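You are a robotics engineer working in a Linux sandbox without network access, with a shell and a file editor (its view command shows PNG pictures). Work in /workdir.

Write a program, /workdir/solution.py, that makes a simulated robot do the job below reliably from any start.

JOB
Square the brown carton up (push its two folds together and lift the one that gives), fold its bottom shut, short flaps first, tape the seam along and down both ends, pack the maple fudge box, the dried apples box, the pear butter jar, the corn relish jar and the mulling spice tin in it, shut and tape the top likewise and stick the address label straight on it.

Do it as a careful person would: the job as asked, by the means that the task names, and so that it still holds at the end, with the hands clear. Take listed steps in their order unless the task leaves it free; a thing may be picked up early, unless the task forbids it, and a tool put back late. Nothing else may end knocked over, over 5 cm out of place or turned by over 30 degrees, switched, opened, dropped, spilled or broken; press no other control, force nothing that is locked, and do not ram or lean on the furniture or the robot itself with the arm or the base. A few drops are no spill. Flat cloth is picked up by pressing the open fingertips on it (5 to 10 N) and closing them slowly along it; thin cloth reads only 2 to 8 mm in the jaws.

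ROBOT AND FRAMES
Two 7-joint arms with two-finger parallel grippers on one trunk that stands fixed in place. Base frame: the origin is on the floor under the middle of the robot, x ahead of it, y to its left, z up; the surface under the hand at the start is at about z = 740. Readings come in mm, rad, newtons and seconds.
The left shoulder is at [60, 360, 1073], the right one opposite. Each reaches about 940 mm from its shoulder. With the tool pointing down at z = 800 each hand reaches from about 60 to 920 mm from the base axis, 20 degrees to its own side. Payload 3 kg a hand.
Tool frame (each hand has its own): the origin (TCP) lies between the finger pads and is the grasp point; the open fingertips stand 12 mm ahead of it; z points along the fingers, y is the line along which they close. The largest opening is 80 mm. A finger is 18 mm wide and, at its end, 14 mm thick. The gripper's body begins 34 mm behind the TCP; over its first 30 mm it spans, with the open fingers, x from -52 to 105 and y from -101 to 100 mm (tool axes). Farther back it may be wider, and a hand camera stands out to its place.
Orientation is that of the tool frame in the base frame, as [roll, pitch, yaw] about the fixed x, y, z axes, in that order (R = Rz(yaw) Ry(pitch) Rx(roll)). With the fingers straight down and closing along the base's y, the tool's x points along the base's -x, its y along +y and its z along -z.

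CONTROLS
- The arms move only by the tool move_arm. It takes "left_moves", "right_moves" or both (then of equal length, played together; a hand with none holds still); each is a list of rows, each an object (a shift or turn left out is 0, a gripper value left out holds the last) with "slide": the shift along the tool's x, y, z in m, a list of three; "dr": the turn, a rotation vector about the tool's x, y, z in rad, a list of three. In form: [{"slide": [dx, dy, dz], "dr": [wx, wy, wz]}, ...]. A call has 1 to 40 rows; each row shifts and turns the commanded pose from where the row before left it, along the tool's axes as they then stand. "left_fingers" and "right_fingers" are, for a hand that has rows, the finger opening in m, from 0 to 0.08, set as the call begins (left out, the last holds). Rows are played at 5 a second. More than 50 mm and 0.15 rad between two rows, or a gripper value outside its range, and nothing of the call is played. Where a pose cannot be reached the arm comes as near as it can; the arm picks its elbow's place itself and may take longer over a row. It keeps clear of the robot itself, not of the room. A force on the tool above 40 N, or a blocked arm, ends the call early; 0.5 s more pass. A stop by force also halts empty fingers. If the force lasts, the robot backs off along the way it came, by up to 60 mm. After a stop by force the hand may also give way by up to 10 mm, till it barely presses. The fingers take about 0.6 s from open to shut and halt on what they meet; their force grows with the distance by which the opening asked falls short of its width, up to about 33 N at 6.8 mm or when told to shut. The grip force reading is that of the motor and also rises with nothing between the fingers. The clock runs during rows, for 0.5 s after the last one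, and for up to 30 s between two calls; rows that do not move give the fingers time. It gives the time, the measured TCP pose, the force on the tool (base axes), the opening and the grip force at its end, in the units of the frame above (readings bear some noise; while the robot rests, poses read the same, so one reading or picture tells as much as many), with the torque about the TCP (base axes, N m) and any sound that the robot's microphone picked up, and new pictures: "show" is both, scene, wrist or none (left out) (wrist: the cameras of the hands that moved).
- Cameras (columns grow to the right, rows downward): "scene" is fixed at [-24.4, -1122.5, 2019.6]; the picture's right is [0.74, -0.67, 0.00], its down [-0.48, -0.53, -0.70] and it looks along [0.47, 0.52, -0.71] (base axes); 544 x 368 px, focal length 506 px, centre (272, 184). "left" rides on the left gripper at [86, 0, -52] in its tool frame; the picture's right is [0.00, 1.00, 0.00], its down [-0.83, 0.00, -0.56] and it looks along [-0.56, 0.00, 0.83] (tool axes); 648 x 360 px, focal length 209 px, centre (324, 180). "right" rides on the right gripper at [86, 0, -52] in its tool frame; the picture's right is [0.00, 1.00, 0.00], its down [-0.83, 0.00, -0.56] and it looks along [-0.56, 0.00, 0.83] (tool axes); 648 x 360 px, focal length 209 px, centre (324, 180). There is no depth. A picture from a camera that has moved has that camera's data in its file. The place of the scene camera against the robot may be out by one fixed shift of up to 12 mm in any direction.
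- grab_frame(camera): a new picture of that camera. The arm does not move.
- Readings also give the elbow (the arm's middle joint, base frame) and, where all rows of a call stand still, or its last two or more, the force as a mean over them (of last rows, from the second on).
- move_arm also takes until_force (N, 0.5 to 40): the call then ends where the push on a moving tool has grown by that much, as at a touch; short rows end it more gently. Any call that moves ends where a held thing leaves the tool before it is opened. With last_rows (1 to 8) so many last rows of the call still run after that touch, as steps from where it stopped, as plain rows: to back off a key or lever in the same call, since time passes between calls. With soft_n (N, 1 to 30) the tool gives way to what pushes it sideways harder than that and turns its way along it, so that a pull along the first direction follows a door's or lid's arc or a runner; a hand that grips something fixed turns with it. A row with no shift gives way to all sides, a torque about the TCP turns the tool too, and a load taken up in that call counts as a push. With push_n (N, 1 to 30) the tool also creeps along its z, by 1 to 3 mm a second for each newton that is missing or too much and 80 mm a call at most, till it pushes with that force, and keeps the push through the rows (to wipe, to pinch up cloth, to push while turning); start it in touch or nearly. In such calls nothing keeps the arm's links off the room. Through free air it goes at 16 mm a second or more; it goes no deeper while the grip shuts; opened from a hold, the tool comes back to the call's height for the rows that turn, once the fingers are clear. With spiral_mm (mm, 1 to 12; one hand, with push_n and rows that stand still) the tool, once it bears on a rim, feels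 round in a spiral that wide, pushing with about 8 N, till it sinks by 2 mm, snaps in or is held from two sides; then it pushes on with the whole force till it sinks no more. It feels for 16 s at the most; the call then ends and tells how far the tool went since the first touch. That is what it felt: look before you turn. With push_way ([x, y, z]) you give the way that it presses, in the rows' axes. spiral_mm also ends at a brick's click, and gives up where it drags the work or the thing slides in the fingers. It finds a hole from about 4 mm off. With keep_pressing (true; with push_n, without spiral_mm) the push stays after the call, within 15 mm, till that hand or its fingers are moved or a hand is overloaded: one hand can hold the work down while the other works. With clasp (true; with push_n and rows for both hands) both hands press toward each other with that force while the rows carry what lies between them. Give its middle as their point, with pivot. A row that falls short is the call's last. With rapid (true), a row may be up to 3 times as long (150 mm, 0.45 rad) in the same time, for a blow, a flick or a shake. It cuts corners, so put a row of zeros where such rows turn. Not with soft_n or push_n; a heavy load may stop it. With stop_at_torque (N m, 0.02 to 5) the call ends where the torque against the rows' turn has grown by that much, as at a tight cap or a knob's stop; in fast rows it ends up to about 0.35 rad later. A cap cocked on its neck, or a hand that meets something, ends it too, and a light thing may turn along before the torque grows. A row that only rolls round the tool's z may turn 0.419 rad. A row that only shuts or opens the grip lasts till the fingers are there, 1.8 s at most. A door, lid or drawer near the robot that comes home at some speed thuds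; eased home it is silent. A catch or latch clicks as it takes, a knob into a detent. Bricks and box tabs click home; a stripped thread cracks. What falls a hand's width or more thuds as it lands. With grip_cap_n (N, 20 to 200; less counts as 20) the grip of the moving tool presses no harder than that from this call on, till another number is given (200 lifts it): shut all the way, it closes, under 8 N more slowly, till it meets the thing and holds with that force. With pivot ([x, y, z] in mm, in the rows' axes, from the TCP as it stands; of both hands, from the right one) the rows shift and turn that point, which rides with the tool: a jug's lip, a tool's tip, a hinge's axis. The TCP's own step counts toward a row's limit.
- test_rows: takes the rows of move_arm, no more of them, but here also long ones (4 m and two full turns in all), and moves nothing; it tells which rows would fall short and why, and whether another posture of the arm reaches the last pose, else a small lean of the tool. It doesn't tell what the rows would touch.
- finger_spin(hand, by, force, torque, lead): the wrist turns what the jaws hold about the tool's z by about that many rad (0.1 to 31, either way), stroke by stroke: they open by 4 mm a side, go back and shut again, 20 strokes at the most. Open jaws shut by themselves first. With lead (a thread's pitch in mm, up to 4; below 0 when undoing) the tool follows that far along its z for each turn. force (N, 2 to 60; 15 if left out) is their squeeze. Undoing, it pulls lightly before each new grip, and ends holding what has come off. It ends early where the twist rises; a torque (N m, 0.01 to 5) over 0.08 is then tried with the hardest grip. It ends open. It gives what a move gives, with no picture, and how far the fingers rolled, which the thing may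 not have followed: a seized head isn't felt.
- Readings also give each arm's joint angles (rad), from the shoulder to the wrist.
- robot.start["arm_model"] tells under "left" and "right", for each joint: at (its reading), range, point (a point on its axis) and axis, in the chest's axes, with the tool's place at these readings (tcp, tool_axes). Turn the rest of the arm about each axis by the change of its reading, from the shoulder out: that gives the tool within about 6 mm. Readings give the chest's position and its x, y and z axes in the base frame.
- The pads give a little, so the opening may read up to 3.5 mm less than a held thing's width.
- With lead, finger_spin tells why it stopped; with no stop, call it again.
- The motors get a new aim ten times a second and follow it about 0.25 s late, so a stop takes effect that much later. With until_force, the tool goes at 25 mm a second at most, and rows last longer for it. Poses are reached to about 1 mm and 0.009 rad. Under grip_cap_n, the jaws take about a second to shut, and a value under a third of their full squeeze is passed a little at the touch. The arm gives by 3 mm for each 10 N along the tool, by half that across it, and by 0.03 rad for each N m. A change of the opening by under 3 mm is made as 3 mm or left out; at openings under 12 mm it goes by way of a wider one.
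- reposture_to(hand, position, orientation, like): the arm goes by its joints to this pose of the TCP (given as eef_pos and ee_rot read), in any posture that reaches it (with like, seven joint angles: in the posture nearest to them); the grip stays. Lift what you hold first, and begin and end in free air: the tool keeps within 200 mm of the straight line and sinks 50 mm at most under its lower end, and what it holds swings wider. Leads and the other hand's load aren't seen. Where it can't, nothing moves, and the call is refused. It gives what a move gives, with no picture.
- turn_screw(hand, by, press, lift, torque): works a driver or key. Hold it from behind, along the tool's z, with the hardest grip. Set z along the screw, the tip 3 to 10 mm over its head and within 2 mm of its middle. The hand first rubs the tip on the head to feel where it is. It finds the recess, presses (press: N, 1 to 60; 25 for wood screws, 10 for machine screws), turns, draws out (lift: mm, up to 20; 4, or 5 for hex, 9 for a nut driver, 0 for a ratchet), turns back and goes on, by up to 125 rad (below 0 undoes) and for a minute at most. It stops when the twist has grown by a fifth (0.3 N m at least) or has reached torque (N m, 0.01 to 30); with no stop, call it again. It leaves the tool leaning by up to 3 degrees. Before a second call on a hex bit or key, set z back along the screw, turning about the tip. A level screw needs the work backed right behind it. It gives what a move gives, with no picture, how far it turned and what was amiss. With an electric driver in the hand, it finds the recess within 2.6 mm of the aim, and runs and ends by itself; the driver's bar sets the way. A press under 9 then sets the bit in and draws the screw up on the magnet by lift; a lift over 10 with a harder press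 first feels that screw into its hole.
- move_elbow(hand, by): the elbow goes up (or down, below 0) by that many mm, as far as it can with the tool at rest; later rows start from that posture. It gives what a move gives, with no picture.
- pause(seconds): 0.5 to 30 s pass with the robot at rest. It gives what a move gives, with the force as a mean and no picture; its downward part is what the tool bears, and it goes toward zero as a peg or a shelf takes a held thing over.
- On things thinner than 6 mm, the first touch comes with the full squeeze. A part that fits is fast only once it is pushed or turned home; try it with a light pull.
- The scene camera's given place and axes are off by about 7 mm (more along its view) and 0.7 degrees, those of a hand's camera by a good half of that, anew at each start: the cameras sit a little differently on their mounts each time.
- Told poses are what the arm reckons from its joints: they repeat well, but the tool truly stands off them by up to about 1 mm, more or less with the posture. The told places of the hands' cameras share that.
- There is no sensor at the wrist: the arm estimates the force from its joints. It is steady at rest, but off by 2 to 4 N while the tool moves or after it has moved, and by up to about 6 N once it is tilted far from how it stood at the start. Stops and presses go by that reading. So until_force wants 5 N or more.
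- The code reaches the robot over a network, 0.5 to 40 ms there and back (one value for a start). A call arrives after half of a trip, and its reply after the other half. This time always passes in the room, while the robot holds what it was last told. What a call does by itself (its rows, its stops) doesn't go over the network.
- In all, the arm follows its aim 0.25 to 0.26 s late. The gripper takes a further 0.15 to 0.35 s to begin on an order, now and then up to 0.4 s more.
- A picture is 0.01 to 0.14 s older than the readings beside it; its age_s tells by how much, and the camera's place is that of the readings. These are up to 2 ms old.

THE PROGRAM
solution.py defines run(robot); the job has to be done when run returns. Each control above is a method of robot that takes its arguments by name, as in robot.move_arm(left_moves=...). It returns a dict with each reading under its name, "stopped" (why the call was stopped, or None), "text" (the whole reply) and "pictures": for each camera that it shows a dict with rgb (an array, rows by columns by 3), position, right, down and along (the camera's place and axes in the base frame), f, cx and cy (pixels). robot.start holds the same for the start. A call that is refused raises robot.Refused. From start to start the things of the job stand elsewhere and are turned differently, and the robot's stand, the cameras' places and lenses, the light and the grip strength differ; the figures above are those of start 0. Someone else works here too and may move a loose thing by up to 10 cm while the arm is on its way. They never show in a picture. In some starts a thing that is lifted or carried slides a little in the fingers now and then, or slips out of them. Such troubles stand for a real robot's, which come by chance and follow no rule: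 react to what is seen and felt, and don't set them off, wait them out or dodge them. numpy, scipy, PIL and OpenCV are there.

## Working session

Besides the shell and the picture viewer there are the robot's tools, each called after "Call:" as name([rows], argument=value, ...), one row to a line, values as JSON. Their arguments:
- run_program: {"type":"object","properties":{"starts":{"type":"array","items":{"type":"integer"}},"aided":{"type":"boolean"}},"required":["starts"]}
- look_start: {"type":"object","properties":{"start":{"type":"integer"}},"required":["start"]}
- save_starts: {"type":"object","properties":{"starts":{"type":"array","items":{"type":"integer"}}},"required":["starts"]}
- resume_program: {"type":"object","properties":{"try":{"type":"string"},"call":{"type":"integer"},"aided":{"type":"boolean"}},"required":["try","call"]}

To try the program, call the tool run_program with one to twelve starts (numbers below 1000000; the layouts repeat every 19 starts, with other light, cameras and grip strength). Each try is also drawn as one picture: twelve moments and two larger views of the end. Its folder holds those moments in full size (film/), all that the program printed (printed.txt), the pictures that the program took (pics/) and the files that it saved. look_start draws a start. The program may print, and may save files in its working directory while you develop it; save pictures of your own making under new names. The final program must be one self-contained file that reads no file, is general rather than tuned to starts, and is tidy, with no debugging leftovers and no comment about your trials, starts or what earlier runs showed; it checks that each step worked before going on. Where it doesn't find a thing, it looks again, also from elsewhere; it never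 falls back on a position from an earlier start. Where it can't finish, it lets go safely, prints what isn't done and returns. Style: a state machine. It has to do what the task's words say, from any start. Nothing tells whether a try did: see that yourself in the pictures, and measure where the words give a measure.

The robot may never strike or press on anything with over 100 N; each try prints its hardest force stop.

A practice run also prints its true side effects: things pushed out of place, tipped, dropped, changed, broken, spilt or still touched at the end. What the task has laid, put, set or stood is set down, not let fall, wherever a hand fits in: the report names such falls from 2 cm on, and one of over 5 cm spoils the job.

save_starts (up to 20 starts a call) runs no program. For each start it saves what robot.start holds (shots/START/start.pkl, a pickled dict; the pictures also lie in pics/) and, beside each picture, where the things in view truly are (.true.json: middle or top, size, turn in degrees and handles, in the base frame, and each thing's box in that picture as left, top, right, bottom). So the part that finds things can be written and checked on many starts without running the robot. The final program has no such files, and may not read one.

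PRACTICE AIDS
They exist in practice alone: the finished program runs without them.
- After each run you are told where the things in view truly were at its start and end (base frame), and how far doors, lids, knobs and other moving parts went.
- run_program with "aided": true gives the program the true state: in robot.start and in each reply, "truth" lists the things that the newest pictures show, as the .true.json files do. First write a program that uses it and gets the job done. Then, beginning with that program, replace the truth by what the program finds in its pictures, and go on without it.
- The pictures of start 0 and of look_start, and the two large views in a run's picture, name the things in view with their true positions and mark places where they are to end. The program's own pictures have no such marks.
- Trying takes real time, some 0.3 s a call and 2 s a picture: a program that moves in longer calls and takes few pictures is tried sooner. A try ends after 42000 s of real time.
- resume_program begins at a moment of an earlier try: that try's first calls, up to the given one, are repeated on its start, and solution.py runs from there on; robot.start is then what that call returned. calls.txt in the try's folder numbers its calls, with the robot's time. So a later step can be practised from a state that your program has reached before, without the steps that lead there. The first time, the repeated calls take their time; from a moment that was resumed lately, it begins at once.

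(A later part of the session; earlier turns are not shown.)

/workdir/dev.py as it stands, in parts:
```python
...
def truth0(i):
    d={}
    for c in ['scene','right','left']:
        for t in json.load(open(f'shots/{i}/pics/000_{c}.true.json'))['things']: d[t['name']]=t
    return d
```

```bash
cd /workdir; for f in e6.py vis.py dev.py fake.py off.py strip.py mk.sh; do echo "#### $f"; cat $f; done; cut -c1-200 src/dbg.py; echo; cat old/20_motion.py | head -120
```

```text
#### e6.py
def nip(F,s,h,pitch,side=1):
    """F: x along the label; the fingertips s along and h above F; camera on the left for side=1"""
    z=F.R[:,0]*math.cos(math.radians(pitch))-EZ*math.sin(math.radians(pitch))
    return place((0,0,12),axes(z,x=F.R[:,1]*side),F.at(s,0,h))
def lab(b,tag,*cams):
    for c in cams:
        b.picture(c); t=b.seen.get('address label'); say('#%d'%NCALL[0],tag,t and (t['centre'],t['yaw'],t['tilt'],t['size']),b.force(LEFT),b.width(LEFT))
#### vis.py
import glob,pickle,time,sys
from PIL import Image
for f in sorted(glob.glob('/workdir/src/[1-4]*.py')): exec(compile(open(f).read(),f,'exec'))
np.set_printoptions(precision=1,suppress=True,linewidth=200)
def mk(p,m=Pose(),g=1):
    v=View(p,m,g); v.cover(hand_solids(p['width'],Pose(*p['tool']))[:6]); return v
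def survey(f):
    d=pickle.load(open(f,'rb')); out=[]
    mounts=find_mounts([(p['hand'],mk(p),Pose(*p['tool']),p['width']) for p in d['views']])
    for h in HANDS:
        P=[v for v in d['views'] if v['hand']==h]; V=[mk(p) for p in P]
        grid=table_grid(np.arange(600,900,6.),np.arange(-500,250,6.),TABLE)
        cols=[np.median(v.read(v.rgb,grid)[v.read(v.free,grid)>0],0) for v in V]
        out+=[mk(p,mounts[h],WOOD/np.median(cols,0)) for p in P]
    return out,d,mounts
def draw(v,solids,frame,im=None,col=(0,255,255),s=1):
    if im is None: im=cv2.resize(np.clip(v.rgb*(0.6+0.4*v.free[...,None]),0,255).astype(np.uint8),None,fx=s,fy=s,interpolation=cv2.INTER_CUBIC)
    p,_=outline(solids,frame,v,5)
    for u in (v.pixels(frame@p)+.5)*s-.5:
        x,y=np.round(u).astype(int)
        if 0<=x<im.shape[1] and 0<=y<im.shape[0]: im[y,x]=col
    return im
def save(ims,cols):
    ims=list(ims); ims+=[ims[0]*0]*(-len(ims)%cols)
    Image.fromarray(np.vstack([np.hstack(ims[k:k+cols]) for k in range(0,len(ims),cols)])).save('/workdir/v/a.png')
#### dev.py
import numpy as np, json, pickle, cv2, glob, os
from PIL import Image
A=np.array
def loadpic(path):
    d=json.load(open(path[:-4]+'.json'))
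    for k in ('position','right','down','along'): d[k]=A(d[k],float)
    d['rgb']=A(Image.open(path).convert('RGB')); return d
def proj(c,P):
    d=A(P,float)-c['position']; z=d@c['along']
    return np.stack([c['cx']+c['f']*(d@c['right'])/z, c['cy']+c['f']*(d@c['down'])/z],-1)
def ray(c,u,v): return c['along']+(u-c['cx'])/c['f']*c['right']+(v-c['cy'])/c['f']*c['down']
def onz(c,u,v,z):
    r=ray(c,u,v); return c['position']+r*(z-c['position'][2])/r[2]
def topdown(c,z,x0,x1,y0,y1,res):
    """picture with x up and y to the left"""
    xs=np.arange(x1,x0,-res); ys=np.arange(y1,y0,-res)
    X,Y=np.meshgrid(xs,ys,indexing='ij'); P=np.stack([X,Y,np.full_like(X,z,dtype=float)],-1)
    uv=proj(c,P).astype(np.float32)-0.5
    ok=((P-c['position'])@c['along'])>1
    im=cv2.remap(c['rgb'],uv[...,0],uv[...,1],cv2.INTER_CUBIC); im[~ok]=0
    return im
def grid(im,x1,y1,res,step=100):
    im=im.copy()
    for x in range(-2000,2000,step):
        r=int((x1-x)/res)
        if 0<=r<im.shape[0]: cv2.line(im,(0,r),(im.shape[1],r),(0,255,255),1); cv2.putText(im,str(x),(2,r-2),0,0.4,(0,0,255),1)
        c=int((y1-x)/res)
        if 0<=c<im.shape[1]: cv2.line(im,(c,0),(c,im.shape[0]),(0,255,255),1); cv2.putText(im,str(x),(c+2,12),0,0.4,(0,0,255),1)
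    return im
def truth0(i):
    d={}
    for c in ['scene','right','left']:
        for t in json.load(open(f'shots/{i}/pics/000_{c}.true.json'))['things']: d[t['name']]=t
    return d
#### fake.py
"""offline stand-in for the robot: traces the rows by IK, tells reach and clearances"""
exec(open('/workdir/off.py').read())
import itertools
def _parts(w):
    h=w/2
    return [((-10,h,-12),(10,h+15,12)),((-10,-h-15,-12),(10,-h,12)),((-10,h,-37),(10,h+26,-12)),((-10,-h-26,-37),(10,-h,-12)),
      ((-17,-102,-58),(17,102,-37)),((-25,-102,-80),(25,102,-58)),((-31,-102,-102),(31,102,-80)),((-52,-15,-82),(-28,15,-48)),((75,-16,-88),(112,16,-52)),((30,-16,-106),(100,16,-80))]
PN=['tip','tip','fing','fing','body1','body2','body3','black','cam','bracket']
def _pts(lo,hi,s=9):
    ax=[np.linspace(a,b,max(2,int((b-a)/s)+1)) for a,b in zip(lo,hi)]
    g=np.array(list(itertools.product(*ax))); on=((g==lo)|(g==hi)).any(1); return g[on]
_C={}
def hand_pts(w):
    w=round(w)
    if w not in _C:
        ps=[_pts(np.array(a,float),np.array(b,float)) for a,b in _parts(w)]
        _C[w]=(np.vstack(ps),np.concatenate([[n]*len(p) for n,p in zip(PN,ps)]))
    return _C[w]
def boxd(P,lo,hi):
    d=np.maximum(np.array(lo)-P,P-np.array(hi)); return np.linalg.norm(np.maximum(d,0),axis=1)+np.minimum(d.max(1),0)
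def balls(h,q):
    T,pt,ax=CH[h].forward(q); out=[]
    for z in (-140,-170,-205,-235): out.append((T.at(0,0,z),46 if z>-150 else 52,'wrist'))
    out.append((pt[5],62,'j6'))
    el=pt[3]
    for s in np.linspace(0.15,1,7): out.append((pt[5]+(el-pt[5])*s,58+12*s,'fore'))
    for s in np.linspace(0.2,1,4): out.append((el+(pt[0]-el)*s,72,'upper'))
    return out
class Fake:
    Refused=Exception
    def __init__(s,q=None,w=(80,80)):
        s.q=dict(q or Q0); s.w=dict(zip(HANDS,w)); s.cmd={h:CH[h].forward(s.q[h])[0] for h in HANDS}; s.n=0; s.t=0
        s.obst={}; s.held={}; s.tag=''; s.limit=12
        s.start=dict(s.reply(),arm_model=S0['arm_model']); s.start['chest position']=S0['chest position']
    def reply(s):
        r={'stopped':None,'text':'','time_s':s.t,'pictures':{c:None for c in ('left','right','scene')}}
        for h in HANDS:
            r[h+'_eef_pos']=s.cmd[h].p; r[h+'_ee_rot']=Rotation.from_matrix(s.cmd[h].R).as_euler('xyz'); r[h+'_contact_force']=np.zeros(3); r[h+'_width']=s.w[h]; r[h+'_joint angles']=s.q[h]
        return r
    def check(s,worst):
        def note(k,d): worst[k]=min(worst.get(k,1e9),d)
        W={}; Bl={h:balls(h,s.q[h]) for h in HANDS}
        for h in HANDS:
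            p,n=hand_pts(s.w[h]); 
            if h in s.held: p=np.vstack([p,s.held[h]]); n=np.concatenate([n,['held']*len(s.held[h])])
            W[h]=(s.cmd[h]@p,n)
        for h,o in ((LEFT,RIGHT),(RIGHT,LEFT)):
            P,n=W[h]; Q=s.cmd[o].inv()@P
            if np.linalg.norm(s.cmd[h].p-s.cmd[o].p)<600:
                for (lo,hi),m in zip(_parts(s.w[o]),PN):
                    d=boxd(Q,lo,hi); i=d.argmin(); note('%s%s-%s%s'%(h[0].upper(),n[i],o[0].upper(),m),d[i])
            for c,r,m in Bl[o]:
                d=np.linalg.norm(P-c,axis=1)-r; i=d.argmin(); note('%s%s-%s%s'%(h[0].upper(),n[i],o[0].upper(),m),d[i])
            for name,(F,lo,hi) in s.obst.items():
                k=~np.isin(n,['tip']); d=boxd(F.inv()@P[k],lo,hi); i=d.argmin(); note('%s%s-%s'%(h[0].upper(),n[k][i],name),d[i])
                for c,r,m in Bl[h]: note('%s%s-%s'%(h[0].upper(),m,name),boxd((F.inv()@c)[None],lo,hi)[0]-r)
        for c,r,m in Bl[LEFT]:
            for c2,r2,m2 in Bl[RIGHT]: note('L%s-R%s'%(m,m2),np.linalg.norm(c-c2)-r-r2)
    def move_arm(s,**k):
        s.n+=1; worst={}; fails=[]
        n=len(k.get('left_moves') or k.get('right_moves'))
        for h in HANDS:
            if h+'_fingers' in k: s.w[h]=k[h+'_fingers']*1000
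        for i in range(n):
            for h in HANDS:
                if h+'_moves' in k:
                    r=k[h+'_moves'][i]; s.cmd[h]=s.cmd[h]@Pose(np.array(r['slide'])*1000,Rotation.from_rotvec(r['dr']).as_matrix())
                    q=CH[h].solve(s.cmd[h],s.q[h])
                    if q is None: fails.append(h[0].upper()+str(i))
                    else: s.q[h]=q
            s.check(worst)
        s.t+=n*0.2+0.5
        bad=sorted((d,k) for k,d in worst.items() if d<s.limit)[:5]
        print(s.n,s.tag,' '.join('%s%s'%(h[0].upper(),np.degrees(s.q[h]).round().astype(int).tolist()) for h in HANDS if h+'_moves' in k).replace(', ',' '),('UNREACH %s..%s/%d'%(fails[0],fails[-1],n)) if fails else '',' '.join('%s:%d'%(k,d) for d,k in bad))
        return s.reply()
    def reposture_to(s,hand,position,orientation,like):
        s.n+=1; P=Pose(position,Rotation.from_euler('xyz',orientation).as_matrix()); q=CH[hand].solve(P,like,rounds=100)
        print(s.n,'repose',None if q is None else np.degrees(q).round()); s.q[hand]=q; s.cmd[hand]=P; return s.reply()
    def grab_frame(s,camera): return s.reply()
    def pause(s,seconds): return s.reply()
def log_call(*a): pass
def log_picture(*a): pass
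def tell(*a): pass
def where(*a): pass
def say(*a): pass
TABLE=(Pose(),(540,-1000,700),(1200,450,740))
#### off.py
import glob,pickle
for f in sorted(glob.glob('/workdir/src/[0-9]*.py'))+['/workdir/src/dbg.py']: exec(compile(open(f).read(),f,'exec'))
S0=pickle.load(open('/workdir/shots/0/start.pkl','rb'))
CH={h:Chain(S0['arm_model'][h],Pose(S0['chest position'])) for h in HANDS}
Q0={h:np.array(S0[h+'_joint angles']) for h in HANDS}
def reach(h,pose,tries=4):
    rng=np.random.default_rng(0)
    for k in range(tries):
        q=CH[h].solve(pose,Q0[h]+(rng.normal(size=7)*0.7 if k else 0),rounds=60)
        if q is not None: return q
exec(open('/workdir/ex.py').read())
def trace(h,poses,q=None,show=True):
    q=Q0[h] if q is None else q
    last=CH[h].forward(q)[0]
    for P in poses:
        mm,dg=last.gap(P); n=max(1,int(max(mm/30,dg/6))+1)
        for i in range(n):
            r=CH[h].solve(last.toward(P,(i+1)/n),q)
            if r is None: print('fail',i,n,np.degrees(q).round()); return None
            q=r
        last=P
        if show: print(P.p.round(),np.degrees(q).round(),'elbow',CH[h].forward(q)[1][3].round(),'wrist',CH[h].forward(q)[1][5].round())
    return q
#### strip.py
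#!/usr/bin/env python3
# strip.py run cam n scale cols [crop] [rot]
import sys,glob
from PIL import Image
run,cam,n,sc,cols=sys.argv[1],sys.argv[2],sys.argv[3],float(sys.argv[4]),int(sys.argv[5])
d=sorted(glob.glob(f'/workdir/runs/{run}*'))[-1]
fs=sorted(glob.glob(f'{d}/pics/*{cam}.png'),key=lambda f:(int(f.split('/')[-1].split('_')[0]),f))
if ':' in n: a,b=n.split(':'); fs=fs[int(a) if a else None:int(b) if b else None]
elif ',' in n: fs=[fs[int(k)] for k in n.split(',') if k]
else: fs=fs[-int(n):]
ims=[]
from PIL import ImageDraw
for f in fs:
    im=Image.open(f).convert('RGB')
    if len(sys.argv)>6 and sys.argv[6]!='-': im=im.crop(tuple(map(int,sys.argv[6].split(','))))
    if len(sys.argv)>7: im=im.rotate(180)
    im=im.resize((int(im.width*sc),int(im.height*sc)),Image.LANCZOS); ImageDraw.Draw(im).text((3,3),f.split('/')[-1][:-4],fill=(0,0,255)); ims.append(im)
w=max(i.width for i in ims); h=max(i.height for i in ims)
W=Image.new('RGB',(w*min(cols,len(ims)),h*((len(ims)+cols-1)//cols)))
for j,i in enumerate(ims): W.paste(i,((j%cols)*w,(j//cols)*h))
W.save('/workdir/v/a.png'); print(W.size)
#### mk.sh
#!/bin/bash
# mk.sh experiment.py : solution.py = library + debugging + experiment
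cd /workdir; cat src/[0-9]*.py src/dbg.py "$@" > solution.py; python3 -c "import ast;ast.parse(open('solution.py').read())"


# ---------------------------------------------------------------- debugging
ARM_MODEL = {'left': {'at': [0.31067, 0.21049, 0.08116, 1.94622, -0.02042, 0.98646, 0.40038], 'range': [[-2.86234, 2.86234], [-1.72788, 1.72788], [-2.86234, 2.86234], [0.10472, 3.03687], [-2.86234, 2.
np.set_printoptions(precision=1, suppress=True, linewidth=200)
TRUTH = {}
NCALL = [0]
def log(*a):
    with open("log.txt", "a") as f: print(*a, file=f)
def say(*a):
    log(*a); print(*a)
def log_call(b, tracks):
    s = b.state; NCALL[0] += 1
    out = "  #%d t=%.0f" % (NCALL[0], s["time_s"])
    for h in tracks:
        e = b.pose(h).p - b.aim[h].p
        out += " %s%s e%s/%.1f F%s w%.1f" % (h[0].upper(), np.round(b.pose(h).p).astype(int), e, b.pose(h).gap(b.aim[h])[1], b.force(h), b.width(h))
    known = ("time_s", "left_", "right_", "chest", "left joints", "right joints")
    extra = [l for l in s["text"].split("\n") if not l.startswith(known)]
    extra = " | ".join(l for l in extra if not l.startswith("stops so far"))[:230]
    log(out, extra)
    if extra == "heard: rip": print("   rip")
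    elif extra and "as much as was asked" not in extra: print(out, extra)
    for t in s.get("truth", []): TRUTH[t["name"]] = t
def log_picture(b, reply, camera):
    NCALL[0] += 1
    log("  #%d picture %s" % (NCALL[0], camera))
    for t in reply.get("truth", []): TRUTH[t["name"]] = t
    b.seen = {t["name"]: t for t in reply.get("truth", [])}
def short(n):
    w = n.split()[2:]
    return ("k" if w[0] == "back" else w[0][0]) + w[1][0]
def tell(b, tag, *cams):
    seen = {}
    for cam in cams or ("scene",):
        b.picture(cam); seen.update(b.seen)
    c = seen.get("brown carton", {})
    say("#%d" % NCALL[0], tag, [int(v) for v in c.get("centre", [])], c.get("yaw"), c.get("tilt"), " ".join(sorted("%s=%d" % (short(n), t["now"]) for n, t in seen.items() if "now" in t)))



# ---------------------------------------------------------------- motion

class Trouble(Exception):
    """A step did not work and the job cannot go on as planned."""


class Body:
    """The robot's two arms, moved along poses given in the base frame."""

    def __init__(self, robot):
        self.robot = robot
        self.state = robot.start
        self.aim = {hand: self.pose(hand) for hand in HANDS}
        model = robot.start.get("arm_model") or ARM_MODEL
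        chest = Pose(robot.start["chest position"])
        self.chain = {hand: Chain(model[hand], chest) for hand in HANDS}

    def pose(self, hand):
        R = Rotation.from_euler("xyz", self.state[hand + "_ee_rot"]).as_matrix()
        return Pose(self.state[hand + "_eef_pos"], R)

    def force(self, hand):
        return np.array(self.state[hand + "_contact_force"])

    def width(self, hand):
        return self.state[hand + "_width"]

    def joints(self, hand):
        return np.array(self.state[hand + "_joint angles"])

    def play(self, tracks, fingers=None, **options):
        """Plays one pose per row for each hand; tells whether all rows ran."""
        count = len(next(iter(tracks.values())))
        for first in range(0, count, 40):
            call = dict(options)
            for hand, poses in tracks.items():
                rows, last = [], self.aim[hand]
                for pose in poses[first:first + 40]:
                    step = last.inv() @ pose
                    rows.append({"slide": (step.p / 1000).tolist(),
                                 "dr": Rotation.from_matrix(step.R).as_rotvec().tolist()})
                    last = pose
                call[hand + "_moves"] = rows
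                self.aim[hand] = last
                if fingers and hand in fingers and first == 0:
                    call[hand + "_fingers"] = fingers[hand] / 1000
            self.state = self.robot.move_arm(**call)
            short = "short" in self.state["text"]
            log_call(self, tracks)
            if self.state["stopped"] or short:
                for hand in tracks:
                    self.aim[hand] = self.pose(hand)
                return False
        return True

    def follow(self, paths, step=30.0, swing=6.0, **options):
        """Moves hands through equally many waypoints, at most step mm a row."""
        tracks = {hand: [] for hand in paths}
        last = {hand: self.aim[hand] for hand in paths}
        for waypoints in zip(*paths.values()):
            gaps = [last[hand].gap(pose) for hand, pose in zip(paths, waypoints)]
            rows = max(1, *(math.ceil(max(mm / step, deg / swing) - 1e-6) for mm, deg in gaps))
            for hand, pose in zip(paths, waypoints):
                tracks[hand] += [last[hand].toward(pose, (i + 1) / rows) for i in range(rows)]
                last[hand] = pose
        return self.play(tracks, **options)

    def go(self, hand, *poses, opening=None, **options):
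        fingers = None if opening is None else {hand: opening}
        return self.follow({hand: poses}, fingers=fingers, **options)

    def repose(self, hand, pose, like):
        """Goes to a pose by the joints, ending in a posture near the given one."""
        self.state = self.robot.reposture_to(
            hand=hand, position=pose.p.tolist(), like=[float(a) for a in like],
            orientation=Rotation.from_matrix(pose.R).as_euler("xyz").tolist())
        self.aim[hand] = self.pose(hand)
        log_call(self, [hand])

    def grip(self, hand, opening, rows=3, **options):
        self.play({hand: [self.aim[hand]] * rows}, {hand: opening}, **options)
        return self.width(hand)

    def picture(self, camera):
        reply = self.robot.grab_frame(camera=camera)
        log_picture(self, reply, camera)
        return reply["pictures"][camera]
```

```bash
cd /workdir; rm -f v/a.png; time python3 - < /tmp/a.py
```

```text
0 (540, 200) [ 637. -125.] [636. -70.] 12 30 muL0 drL20 coR0 coR0 coR0 coR0 coR0 coR0 coR0 coR0 coR0 coR0 13
1 (540, 400) [ 637. -125.] [626. -70.] 14 27 drL0 muL0 coL30 peL0 STUCK [('ma', array([741.,   8.]))] 5
2 (540, 400) [ 629. -125.] [631. -95.] 12 15 coL0 maL10 peL0 STUCK [('dr', array([848.,  91.]))] 4
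3 (540, 400) [ 637. -135.] [616. -70.] 7 16 muL10 coL0 peL0 STUCK [('ma', array([872., -95.]))] 4
4 (540, 400) [ 637. -125.] [636. -70.] 30 30 muL0 drL0 peL0 maL0 3
5 (590, 400) [ 679. -135.] [666. -70.] 20 13 muL0 coL0 peL0 3
6 (540, 400) [ 629. -125.] [ 616. -155.] 12 17 coL0 muL20 peL0 STUCK [('ma', array([774., -40.]))] 4
7 (540, 400) [ 629. -125.] [616. -70.] 9 17 peL0 maL0 muR10 muL0 coL0 5
8 (540, 300) [ 637. -125.] [ 636. -100.] 12 29 muL0 drL10 coL0 maR0 maL0 peL0 5
9 (540, 300) [ 637. -125.] [636. -70.] 20 30 drL0 coL0 maR0 maR0 maR0 maR0 maR0 maR0 maR0 maR0 maR0 maR0 8
10 (540, 350) [ 637. -125.] [636. -70.] 13 30 muL0 peL0 coL0 STUCK [('dr', array([755.,  33.])), ('ma', array([ 877., -136.]))] 4
11 (540, 300) [ 637. -125.] [ 636. -120.] 12 17 muL0 drL0 maL10 coL0 peL20 4
12 (540, 450) [ 637. -125.] [631. -75.] 13 30 muL0 peL0 maL0 STUCK [('dr', array([736., 147.])), ('co', array([887., -32.]))] 6
13 (590, 450) [ 687. -125.] [666. -75.] 9 30 muL0 peL0 STUCK [('ma', array([773.,  66.]))] 2
14 (590, 400) [ 663. -175.] [666. -70.] -20 14 drL0 coL0 maL10 peL0 3
15 (540, 450) [ 637. -125.] [ 626. -130.] 12 30 coL0 peL10 STUCK [('ma', array([879., -28.]))] 3
16 (540, 400) [ 637. -125.] [636. -70.] 22 30 drL0 coL0 peL0 maL10 3
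17 (590, 450) [ 687. -125.] [666. -75.] 6 30 coL0 STUCK [('ma', array([774.,  85.])), ('pe', array([875., -26.]))] 3
18 (540, 450) [ 629. -125.] [636. -70.] 16 19 peL0 coL0 maL0 3
real	1m25.653s
user	1m25.623s
sys	0m0.279s
```

View /workdir/start0/pics/000_scene.png

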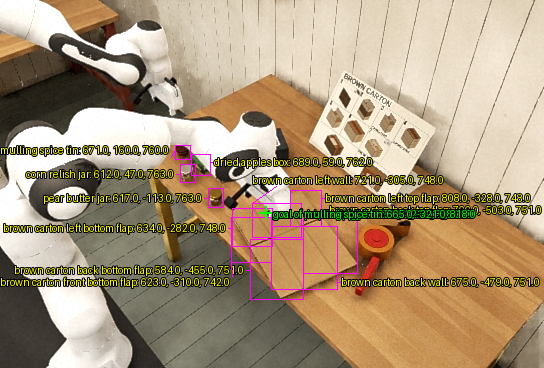

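View /workdir/v/a.png

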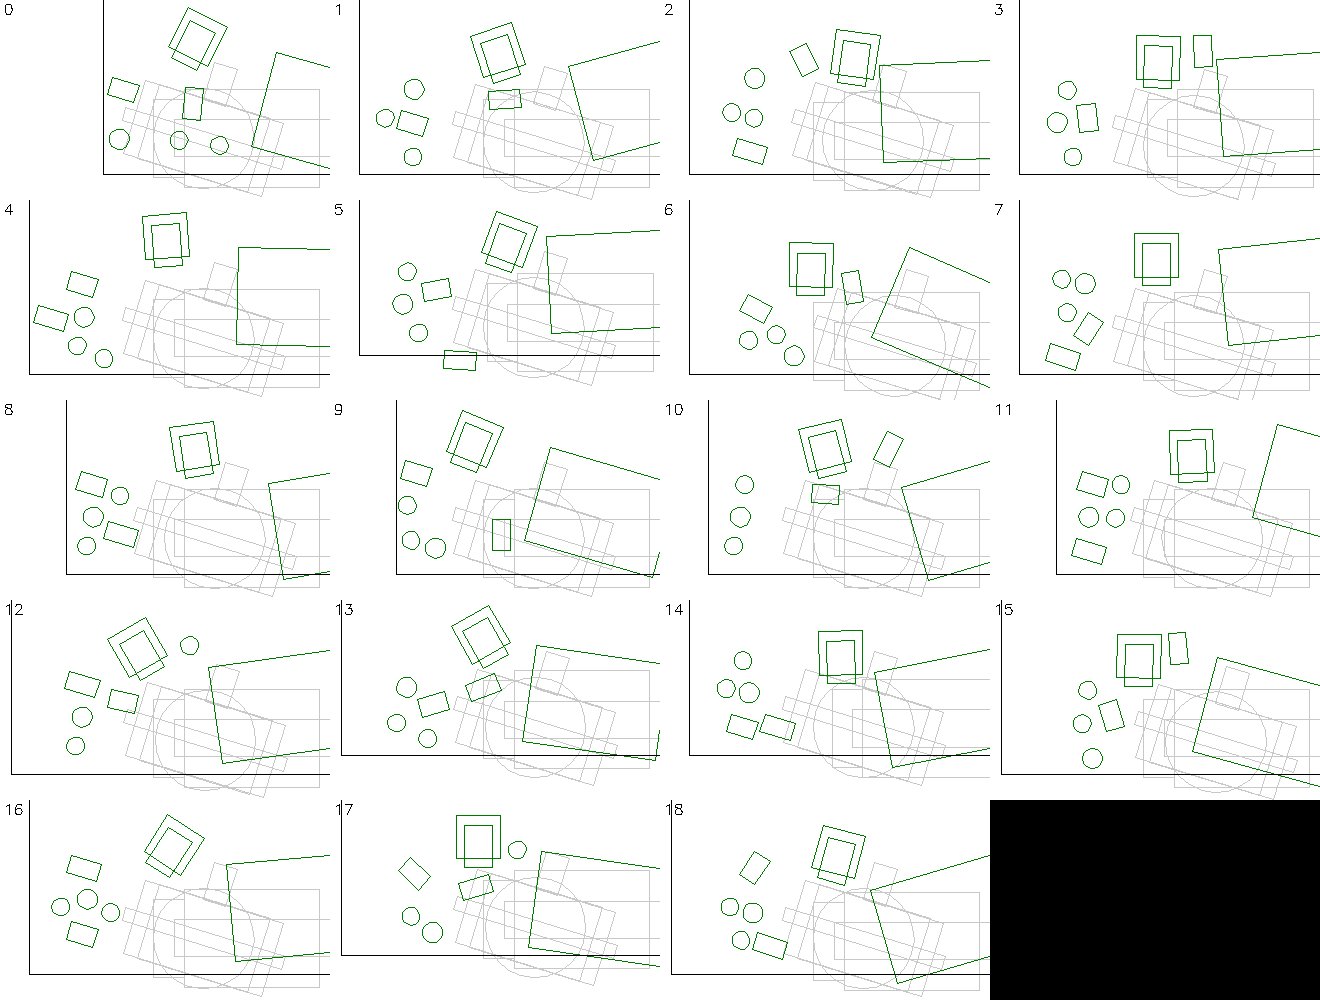

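```bash
cd /workdir; python3 - <<'E'
from dev import *
for i in range(19):
    T=truth0(i)
    print(i,' '.join('%s(%d,%d,%d)'%(n[:2] if n!='brown carton' else 'CA',*t['centre'][:2],t['yaw']) for n,t in T.items() if n in('address label','brown carton','maple fudge box','dried apples box','pear butter jar','corn relish jar','mulling spice tin','red tape gun')))
print([n for n in truth0(0)])
print(truth0(0)['address label'])
print([t for n,t in truth0(1).items() if 'feed' in n or 'disp' in n])
E
```

```text
0 CA(713,-334,-105) ma(730,-41,-6) dr(689,59,-91) pe(617,-113,-144) co(612,47,-121) mu(671,160,-81) ad(887,-43,-117)
1 CA(731,-300,-75) ma(741,8,94) dr(610,-7,148) pe(603,-142,79) co(789,-105,3) mu(711,-102,-16) ad(850,19,-72)
2 CA(706,-224,-88) ma(692,-47,-131) dr(848,91,-153) pe(586,-48,-94) co(714,74,-98) mu(798,224,32) ad(838,-44,-98)
3 CA(725,-246,-86) ma(872,-95,2) dr(691,217,-174) pe(672,-63,20) co(656,50,84) mu(740,108,152) ad(829,26,-91)
4 CA(749,-267,-91) ma(731,-48,129) dr(715,56,-82) pe(607,-17,-108) co(582,199,-92) mu(631,106,-68) ad(887,30,-86)
5 CA(785,-216,-87) ma(577,129,86) dr(767,192,100) pe(686,-45,-136) co(750,61,-175) mu(676,140,108) ad(880,5,-110)
6 CA(719,-239,-113) ma(774,-40,-171) dr(716,221,-118) pe(659,-42,96) co(635,53,104) mu(722,48,-73) ad(809,72,-91)
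7 CA(758,-255,-84) ma(615,-12,16) dr(661,214,147) pe(694,93,100) co(594,-111,107) mu(829,-97,-82) ad(835,30,-90)
8 CA(672,-370,-81) ma(706,-142,-126) dr(745,-26,-31) pe(604,-150,-89) co(607,-72,130) mu(659,67,158) ad(861,-50,-81)
9 CA(727,-182,-106) ma(707,4,53) dr(704,121,91) pe(726,271,123) co(620,98,-109) mu(610,195,166) ad(881,99,-112)
10 CA(678,-311,-74) ma(877,-136,154) dr(755,33,-93) pe(680,-19,-108) co(700,-102,22) mu(712,119,-173) ad(862,28,-76)
11 CA(791,-364,-105) ma(693,-76,-121) dr(749,75,94) pe(602,-281,-56) co(581,-89,-2) mu(651,78,-52) ad(845,-66,-88)
12 CA(712,-207,-82) ma(730,4,-95) dr(736,147,-103) pe(646,13,-96) co(887,-32,77) mu(593,145,-41) ad(860,97,-60)
13 CA(743,-163,-98) ma(773,66,-69) dr(728,201,-74) pe(656,-2,32) co(678,300,165) mu(674,88,-64) ad(894,60,-60)
14 CA(706,-227,-79) ma(736,-46,-180) dr(758,135,-95) pe(633,-54,-66) co(665,90,-112) mu(759,239,146) ad(842,-8,-89)
15 CA(700,-202,-105) ma(879,-28,4) dr(697,152,17) pe(778,-34,6) co(718,60,-10) mu(582,203,22) ad(833,78,-91)
16 CA(714,-249,-85) ma(731,-59,-43) dr(721,143,166) pe(638,-46,72) co(648,56,67) mu(742,244,120) ad(868,23,-123)
17 CA(726,-178,-98) ma(774,85,-73) dr(811,252,46) pe(875,-26,-108) co(679,27,-169) mu(652,203,61) ad(885,80,-90)
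18 CA(669,-227,-74) ma(606,-9,-4) dr(826,224,146) pe(737,107,10) co(703,-8,-21) mu(705,229,-98) ad(845,4,-105)
['brown carton', 'maple fudge box', 'brown carton inside', 'dried apples box', 'pear butter jar', 'corn relish jar', 'mulling spice tin', 'address label', 'brown carton back bottom flap', 'brown carton back wall', 'brown carton front bottom flap', 'brown carton left bottom flap', 'brown carton left wall', 'brown carton back top flap', 'brown carton front top flap', 'brown carton left top flap']
{'name': 'address label', 'centre': [887.0, -43.0, 815.0], 'size': [76.0, 114.0, 0.0], 'yaw': -117.0, 'tilt': 0, 'foot_top_z': [814.0, 816.0], 'box': [225, 233, 267, 259]}
[]
```

```bash
cd /workdir; ls runs | tr '\n' ' '; echo; ls runs/057_start19 runs/057_start19/pics; cat runs/057_start19/calls.txt | head; du -sh runs; df -h /workdir | tail -1; cat base0.py | head -50; cat runs/057_start19/pics/*right.json | head -30
```

```text
002_start0 003_start0 004_start0 005_start17 006_start17 007_start9 008_start9 009_start9 010_start9 011_start9 012_start9 013_start9 014_start9 015_start9 016_start9 017_start9 018_start9 019_start9 020_start9 021_start9 022_start9 023_start9 024_start9 025_start9 026_start9 027_start9 028_start9 029_start9 030_start9 031_start9 032_start9 033_start9 034_start9 035_start9 036_start9 037_start9 038_start9 039_start9 040_start9 041_start9 042_start9 043_start9 044_start9 045_start9 046_start9 047_start9 048_start9 049_start9 050_start9 051_start9 052_start9 053_start9 054_start9 055_start9 056_start9 057_start19 057_start20 057_start27 057_start32 
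runs/057_start19:
calls.txt
film
film.png
log.txt
pics
printed.txt
solution.py
survey.pkl

runs/057_start19/pics:
000_left.json
000_left.png
000_right.json
000_right.png
000_scene.json
000_scene.png
002_left.json
002_left.png
003_right.json
003_right.png
006_left.json
006_left.png
007_right.json
007_right.png
009_left.json
009_left.png
010_right.json
010_right.png
1 2.7 s move_arm
2 2.7 s grab_frame
3 2.7 s grab_frame
4 5.6 s move_arm
5 5.6 s grab_frame
6 5.6 s grab_frame
7 10.3 s move_arm
8 10.3 s grab_frame
9 10.3 s grab_frame
485M	runs
/dev/vda        252G  1.9G   80G   3% /
import numpy as np, json, time
from scipy.spatial.transform import Rotation as Rot
from PIL import Image
A=np.array
def rpy(r): return Rot.from_euler('xyz',r).as_matrix()
def Rz(a): return Rot.from_rotvec([0,0,a]).as_matrix()
def Ry(a): return Rot.from_rotvec([0,a,0]).as_matrix()
def Rx(a): return Rot.from_rotvec([a,0,0]).as_matrix()
D=np.diag([-1.,1,-1])
rad=np.radians
def unit(v):
    v=A(v,float); return v/np.linalg.norm(v)
def frame(z,x):
    z=unit(z); x=A(x,float); x=unit(x-z*(x@z)); return np.c_[x,np.cross(z,x),z]
class B:
    def __init__(s,robot):
        s.r=robot; s.last=robot.start; s.n=0
    def pose(s,h):
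        return A(s.last[h+'_eef_pos'],float), rpy(s.last[h+'_ee_rot'])
    def rows(s,p0,R0,p1,R1,n):
        rv=Rot.from_matrix(R0.T@R1).as_rotvec(); out=[]; R=R0
        dR=Rot.from_rotvec(rv/n).as_matrix()
        for i in range(n):
            out.append({'slide':list(R.T@(p1-p0)/n/1000),'dr':list(rv/n)}); R=R@dR
        return out
    def go(s,left=None,right=None,step=45,**kw):
        T={h:t for h,t in (('left',left),('right',right)) if t is not None}
        n=1
        for h,(p,R) in T.items():
            p0,R0=s.pose(h)
            n=max(n,int(np.ceil(np.linalg.norm(A(p)-p0)/step)),int(np.ceil(Rot.from_matrix(R0.T@R).magnitude()/0.14)))
        n=min(n,40)
        for h,(p,R) in T.items():
            kw[h+'_moves']=s.rows(*s.pose(h),A(p,float),R,n)
        s.last=s.r.move_arm(**kw)
        for h,(p,R) in T.items():
            q,Q=s.pose(h)
            print(h,'->',np.round(p),'err',np.round(q-p,1),round(np.degrees(Rot.from_matrix(Q.T@R).magnitude()),1),'F',s.last[h+'_contact_force'],'w',s.last[h+'_width'],s.last['stopped'] or '')
        return s.last
    def shot(s,cam):
        r=s.r.grab_frame(camera=cam); return r
def lookat(cam,target,upish):
    """tool pose which puts camera at cam looking at target; picture-down is about upish"""
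    al=unit(A(target,float)-cam); dn=A(upish,float); dn=unit(dn-al*(dn@al)); rt=np.cross(dn,al)
    C=np.c_[[0,1,0],unit([-.827,0,-.563]),unit([-.563,0,.827])]
    R=np.c_[rt,dn,al]@C.T
    return A(cam,float)-R@A([86,0,-52.]),R
{"position": [480.3, -385.2, 1134.1], "right": [0.0002, 1.0, -0.0012], "down": [0.8264, 0.0005, 0.5632], "along": [0.5632, -0.0011, -0.8264], "f": 209.4, "cx": 324.0, "cy": 180.0, "age_s": 0.02}{"position": [533.6, -379.5, 1062.1], "right": [-0.0002, 1.0, -0.0017], "down": [0.8263, 0.001, 0.5633], "along": [0.5633, -0.0013, -0.8263], "f": 209.4, "cx": 324.0, "cy": 180.0, "age_s": 0.035}{"position": [689.6, -417.1, 1039.3], "right": [0.9854, 0.1703, 0.0002], "down": [0.1649, -0.9545, 0.2486], "along": [0.0425, -0.2449, -0.9686], "f": 209.4, "cx": 324.0, "cy": 180.0, "age_s": 0.041}{"position": [684.2, -539.0, 1005.4], "right": [-0.9854, 0.1704, -0.0031], "down": [0.13, 0.7635, 0.6326], "along": [0.1101, 0.623, -0.7745], "f": 209.4, "cx": 324.0, "cy": 180.0, "age_s": 0.02}
```

```bash
cd /workdir; for i in $(seq 7 32); do d=$(ls -d runs/0$(printf %02d $i)_*); echo "$d $(head -1 $d/calls.txt | cut -c1-40) .. $(tail -1 $d/calls.txt | cut -c1-30) | $(tail -2 $d/printed.txt | tr '\n' ' ' | cut -c1-130)"; done
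```

```text
runs/007_start9 1 2.8 s move_arm .. 35 83.0 s grab_frame | #33 free [728, -181, 742] -106.0 0 fb=0 ft=0 kb=0 kw=178 lb=0 lt=0 lw=2 #34 free [728, -181, 742] -106.0 0 fb=0 ft=0 kb=0 kw=178 l
runs/008_start9 1 2.8 s move_arm .. 33 76.4 s grab_frame | #16 gun ([680.0, -1.0, 969.0], -1.0, 90, [[632.0, 0.0, 1051.0]]) (array([-46.5,  17.7,  -0.3]), array([46.9,  0.5,  0.5])) 21.9 ['
runs/009_start9 1 2.8 s move_arm .. 57 104.0 s grab_frame | #24 gun ([676.0, -3.0, 829.0], -176.0, 88, [[742.0, 2.0, 897.0]]) (array([-45.6,  17.2,  -3.1]), array([47.5, -0.2,  2.3])) 21.9 [
runs/010_start9 1 2.8 s move_arm .. 46 92.1 s grab_frame | lift [ 640.7 -170.6  801.1] [-2.3 -0.1 -6. ] [ 180.  110. -160.] 21.9     [727.0, -182.0, 742.0] [] 
runs/011_start9 1 2.8 s move_arm .. 46 98.8 s grab_frame | 
runs/012_start9 1 2.8 s move_arm .. 53 115.6 s grab_frame | lift [ 669.1 -160.9  779.4] [-0.7  0.3 -6.3] 21.9     [727.0, -182.0, 742.0] [] 
runs/013_start9 1 2.8 s move_arm .. 43 66.0 s grab_frame | [ 1.2 -0.1  0. ] [-0.6 -1.5 -0.2] #28 a=60 [644, -121, 742] -90.0 0 fb=0 ft=0 kb=0 kt=0 kw=178 lb=0 lt=0 lw=2 rb=0 rt=0 rw=2 
runs/014_start9 1 2.8 s move_arm .. 39 69.8 s grab_frame | [ 0.9  0.5 -1.3] [ 0.2 -0.3  0.2] #16 a=60 [] None None kb=0 kt=0 kw=178 lt=0 rb=0 rt=0 rw=2 
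runs/015_start9 1 2.8 s move_arm .. 41 71.6 s grab_frame | [ 1.9 -0.1  3.2] [-0.1 -0.8 -0.7] #18 a=60 [644, -111, 742] -90.0 0 fb=0 ft=0 kb=0 kt=0 kw=178 lb=0 lt=0 lw=2 rb=0 rt=0 rw=2 
runs/016_start9 1 2.8 s move_arm .. 44 80.0 s grab_frame | [-0.6  7.9 11.8] [-0.8 -7.2  0.6] #21 a=60 [649, -93, 787] -91.0 26 fb=0 ft=0 kb=0 kt=0 kw=178 lb=0 lt=0 lw=2 rb=0 
runs/017_start9 1 2.8 s move_arm .. 40 70.3 s grab_frame | 233 [-111.4    3.1  747.5] [242.2  -0.4 744.1] [-1.   8.4 20. ] [ -0.2 -17.9  -1.5] #16  [649, -109, 742] -92.0 0 fb=0 ft=0 kb=0 k
runs/018_start9 1 2.8 s move_arm .. 36 62.3 s grab_frame | 233 [-117.9    5.1  740.3] [240.8   0.9 744. ] [ 0.5 18.   8.8] [ -1.3 -19.3   0. ] #16  [] None None fb=0 kb=0 kt=0 kw=178 lb=0 l
runs/019_start9 1 2.8 s move_arm .. 50 70.8 s grab_frame | 218 [-124.4    6.8  740.5] [232.9   1.1 773.3] [ 1.2 30.3  9.6] [  0.1 -32.1   3.1] #14  [643, -101, 751] -90.0 5 fb=0 ft=0 kb=0 k
runs/020_start9 1 2.8 s move_arm .. 31 63.1 s grab_frame | rb [180. -52. 744.] [179. -91. 744.] rw [105.   0. 743.] [180.  -1. 744.] 
runs/021_start9 1 2.8 s move_arm .. 34 62.7 s grab_frame | 218 [-123.     6.5  740.5] [235.9   0.6 742.4] [ 2.1 31.4 11.4] [ -0.7 -36.3   0.6] #14  [644, -103, 742] -90.0 0 fb=0 ft=0 kb=0 k
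runs/022_start9 1 2.8 s move_arm .. 44 69.3 s grab_frame | 780 [-120.1    5.8  740.4] [237.    0.7 782.2] [-1.2 26.  11.8] [ -0.6 -24.7   0.6] #12  [644, -107, 753] -90.0 6 fb=0 ft=0 kb=0 k
runs/023_start9 1 2.8 s move_arm .. 48 71.4 s grab_frame | 780 [-119.7    6.2  743. ] [234.1   0.9 781.3] [ 3.4 22.9  8.7] [  0.1 -21.6   3.7] #16  [644, -106, 743] -90.0 0 fb=0 ft=0 kb=0 k
runs/024_start9 1 2.8 s move_arm .. 62 91.8 s grab_frame | #13 released [645, -145, 742] -88.0 0 fb=1 ft=0 kb=0 kt=0 kw=156 lb=0 lt=0 lw=23 rb=0 rt=0 rw=23 #14 later [645, -145, 742] -88.0 
runs/025_start9 1 2.8 s move_arm .. 83 133.2 s grab_frame |   #21 t=133 R[ 652 -152  855] e[ -1.7 238.1  34.7]/1.1 F[ 0.  -0.8  3.6] w60.0 stopped in row 4 (right hand): the force on the too
runs/026_start9 1 2.8 s move_arm .. 91 138.2 s grab_frame | [ 42.9  29.1   1.9  83.7  -0.7  67.2 -43.6] #13 hanging [583, -93, 910] -88.0 80 fb=-3 ft=0 kb=0 kt=0 kw=105 lb=0 lt=0 lw=74 rb=0 
runs/027_start9 1 2.8 s move_arm .. 99 151.2 s grab_frame | #11 look [691, -56, 871] -180.0 90 fb=0 ft=0 kb=0 kt=0 kw=105 lb=0 rb=0 rt=0 rw=74       fb[691 -56 927] rb[ 565 -131  923] lb[ 77
runs/028_start9 1 2.8 s move_arm .. 120 171.1 s grab_frame | #21 off [732, -83, 871] 166.0 90 fb=0 ft=0 kb=-1 kt=1 kw=94 lb=0 lt=0 lw=85 rb=49 rt=0 rw=85       fb[732 -83 927] lb[ 813 -182  9
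runs/029_start9 1 2.8 s move_arm .. 111 158.3 s grab_frame | #23 off [581, -154, 871] -55.0 90 fb=0 ft=0 kb=0 kt=0 kw=90 lb=52 lt=0 lw=89 rb=53 rt=0 rw=89       fb[ 581 -154  927] rb[ 706 -19
runs/030_start9 1 2.8 s move_arm .. 135 176.3 s grab_frame |      [-1.3 -0.1  6.2] #24 off [581, -146, 871] -54.0 90 fb=0 ft=0 kb=0 kw=92 lb=70 lw=87 rb=53 rw=87 
runs/031_start9 1 2.8 s move_arm .. 131 177.6 s grab_frame |      [-1.1  5.3 -0.8] #20 off [601, -135, 872] -53.0 89 fb=1 ft=0 kb=1 kt=0 kw=92 lb=52 lw=87 rb=53 rt=0 rw=87 
runs/032_start9 1 2.8 s move_arm .. 135 184.5 s grab_frame | [0.8 0.6 6.7]       rb[ 740 -147  923] lb[574 -12 923] kb[708 -22 927] fb[ 606 -137  927] 
```

```bash
cd /workdir; for i in 24 26 27 29 32 33 35; do d=$(ls -d runs/0${i}_*); echo "### $d"; awk '/^def run\(/{p=1} p' $d/solution.py | cut -c1-260; done; awk '/^def test\(/{p=1} /^def run\(/{p=0} p' runs/024_start9/solution.py | head -30
```

```text
### runs/024_start9
def run(robot):
    b=start(robot); c=level(644,-121,0,-90); y=c.yaw; ax=c.R[:,1]
    L=lambda x,z,t=-1: place((-9,0,12),tilted(y,t),c.at(x,0,z))
    R=lambda x,z,t=2: place((-9,0,12),tilted(y+180,t),c.at(x,0,z))
    b.aim={LEFT:L(-108,738+2.7,9),RIGHT:R(224,780,-9)}
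    def arc(a): 
        r=math.radians(a); return 105-5+150*math.cos(r)+3.5*math.sin(r), 743+150*math.sin(r)-8
    last=18
    for a in (30,45,60,75):
        As=np.linspace(last,a,5)[1:]; last=a
        b.follow({LEFT:[L(-110,741+9*min(28,k*.5)/28,min(28,k*.5)) for k in As],RIGHT:[R(*arc(k),0) for k in As]},step=12,swing=4)
        say(a,c.inv()@b.pose(LEFT).at(-9,0,12),c.inv()@b.pose(RIGHT).at(-9,0,12),b.force(LEFT),b.force(RIGHT))
        tell(b,'',RIGHT)
    b.picture('scene')
    b.go(RIGHT,b.aim[RIGHT].moved(vec(0,-20,30)),step=5); tell(b,'released','scene')
    b.go(RIGHT,b.aim[RIGHT].moved(vec(0,-60,60)),step=20); tell(b,'released','scene')
    robot.pause(seconds=10); tell(b,'later','scene')
### runs/026_start9
def run(robot):
    b=start(robot)
    b.go(RIGHT,b.aim[RIGHT].raised(950),Pose((600,-500,1000),down(90)))
    tell(b,'before',RIGHT,'scene')
    g=b.aim[LEFT]; say(g.p,g.R)
    hinge=g.R[:,0]*np.sign(g.R[1,0])
    P=lambda p,a: Pose(p,turn(hinge,a)@g.R)
    b.go(LEFT,P(g.p+vec(0,0,80),0),step=12); tell(b,'lifted',LEFT,RIGHT)
    b.go(LEFT,P((540,-150,950),45),P((560,-130,1030),90),step=15,swing=4); tell(b,'hanging',LEFT,RIGHT,'scene'); say(np.degrees(b.joints(LEFT)))
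    b.go(LEFT,P((560,-130,1030),76),step=15,swing=4); tell(b,'hanging',LEFT,RIGHT)
### runs/027_start9
def run(robot):
    b=start(robot)
    G=lambda z,t=3: Pose((656,-55,z),turn(EX,-t)@down(180))
    b.go(LEFT,Pose((580,-100,1030),b.aim[LEFT].R),G(1020),step=15,swing=5); 
    b.go(LEFT,G(997),G(991,0),step=4); tell(b,'down',LEFT,RIGHT); say(b.force(LEFT))
    b.grip(LEFT,30); b.go(LEFT,G(1060,0)); tell(b,'free',LEFT,RIGHT,'scene'); where('')
    b.go(LEFT,lookat((680,160,1120),(680,-130,900),(0,-1,0))); tell(b,'look',LEFT); where('')
### runs/029_start9
def run(robot):
    b=start(robot)
    stand(b)
    b.follow({LEFT:[short_pose(B,top,1,-60,130,20),short_pose(B,top,1,-40,55)],RIGHT:[short_pose(B,top,-1,-60,130,20),short_pose(B,top,-1,-40,55)]},fingers={LEFT:40,RIGHT:40})
    tell(b,'ready',LEFT,RIGHT,'scene'); where()
    for p in ((-10,55),(10,53),(22,46),(24,30),(24,15),(24,3)):
        shorts(b,[p]); tell(b,p,'scene'); say('    ',B.R.T@b.force(LEFT),B.R.T@b.force(RIGHT))
    where()
    shorts(b,[(24,30),(-30,70)]); tell(b,'off','scene',LEFT); where()
### runs/032_start9
def run(robot):
    b=start(robot)
    b.follow({LEFT:[short_pose(B,top,1,-40,130,30),span(130)],RIGHT:[short_pose(B,top,-1,-60,120,45),Pose(B.at(-130,150,top+120),leaning(heading(70),50))]},fingers={LEFT:80,RIGHT:0})
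    b.follow({LEFT:[span(100),span(55)],RIGHT:[near(-50,90),near(-25,50)]})
    tell(b,'ready',LEFT,'scene')
    b.go(LEFT,span(-4),step=8); tell(b,'span',LEFT,'scene'); say(b.force(LEFT))
    b.go(RIGHT,near(-8,48),near(8,45),near(22,35),step=5,until_force=15); tell(b,'near',LEFT,'scene'); say(b.force(RIGHT))
    b.go(LEFT,span(40,y=-3),span(130,y=-3),step=20)
    b.go(RIGHT,near(32,25,58),near(37,8,50),step=5); tell(b,'near shut',LEFT,'scene'); say(b.force(RIGHT))
    b.go(LEFT,hook(-92,125),hook(-92,45))
    tell(b,'hook',LEFT,'scene')
    b.go(LEFT,hook(-72,45),hook(-55,36),hook(-44,20),hook(-40,2),step=6); tell(b,'shut',LEFT,'scene'); say(b.force(LEFT))
    b.go(RIGHT,near(20,40,50),near(-40,110,40)); tell(b,'held',LEFT,RIGHT,'scene'); say(b.force(LEFT)); where()
### runs/033_start9
def run(robot):
    b=start(robot)
    b.follow({LEFT:[short_pose(B,top,1,-40,130,30),span(130)],RIGHT:[short_pose(B,top,-1,-60,120,45),Pose(B.at(-130,150,top+120),leaning(heading(70),50))]},fingers={LEFT:80,RIGHT:80})
    b.follow({LEFT:[span(100),span(55)],RIGHT:[near(-50,90),near(-25,60)]})
    b.go(LEFT,span(-5),step=8); tell(b,'span',LEFT,'scene'); say(b.force(LEFT))
    for p in ((-8,60),(5,57),(18,50),(28,40)):
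        b.go(RIGHT,near(*p),step=5,until_force=20); tell(b,p,LEFT,'scene'); say(B.R.T@b.force(RIGHT),B.R.T@b.force(LEFT))
    b.go(LEFT,span(40,y=-3),span(130,y=-3),step=20)
    b.go(RIGHT,near(36,26,58),near(40,6,50),step=5); tell(b,'near shut',LEFT,'scene'); say(B.R.T@b.force(RIGHT))
    if TRUTH['brown carton front bottom flap']['now']<60: return
    b.go(LEFT,hook(-92,125),hook(-92,45))
    tell(b,'hook',LEFT,'scene')
    b.go(LEFT,hook(-72,45),hook(-55,36),hook(-44,20),hook(-40,2),step=6); tell(b,'shut',LEFT,'scene'); say(b.force(LEFT))
    b.go(RIGHT,near(20,40,50),near(-40,110,40)); tell(b,'held',LEFT,RIGHT,'scene'); say(b.force(LEFT)); where()
### runs/035_start9
def run(robot):
    b=start(robot)
    b.go(RIGHT,near(94,52,48).moved(vec(0,0,-6)),step=3); say(b.force(RIGHT))
    b.go(LEFT,hook(-18,66))
    for p in ((0,64),(20,58),(45,50),(70,44),(94,40)):
        b.go(LEFT,hook(*p),step=6); tell(b,p,'scene'); say(B.R.T@b.force(RIGHT),B.R.T@b.force(LEFT))
    b.go(RIGHT,near(45,60,50),near(-20,120,40)); tell(b,'held',LEFT,RIGHT,'scene'); say(b.force(LEFT)); where()
    say(TRUTH.get('red tape gun'))
```

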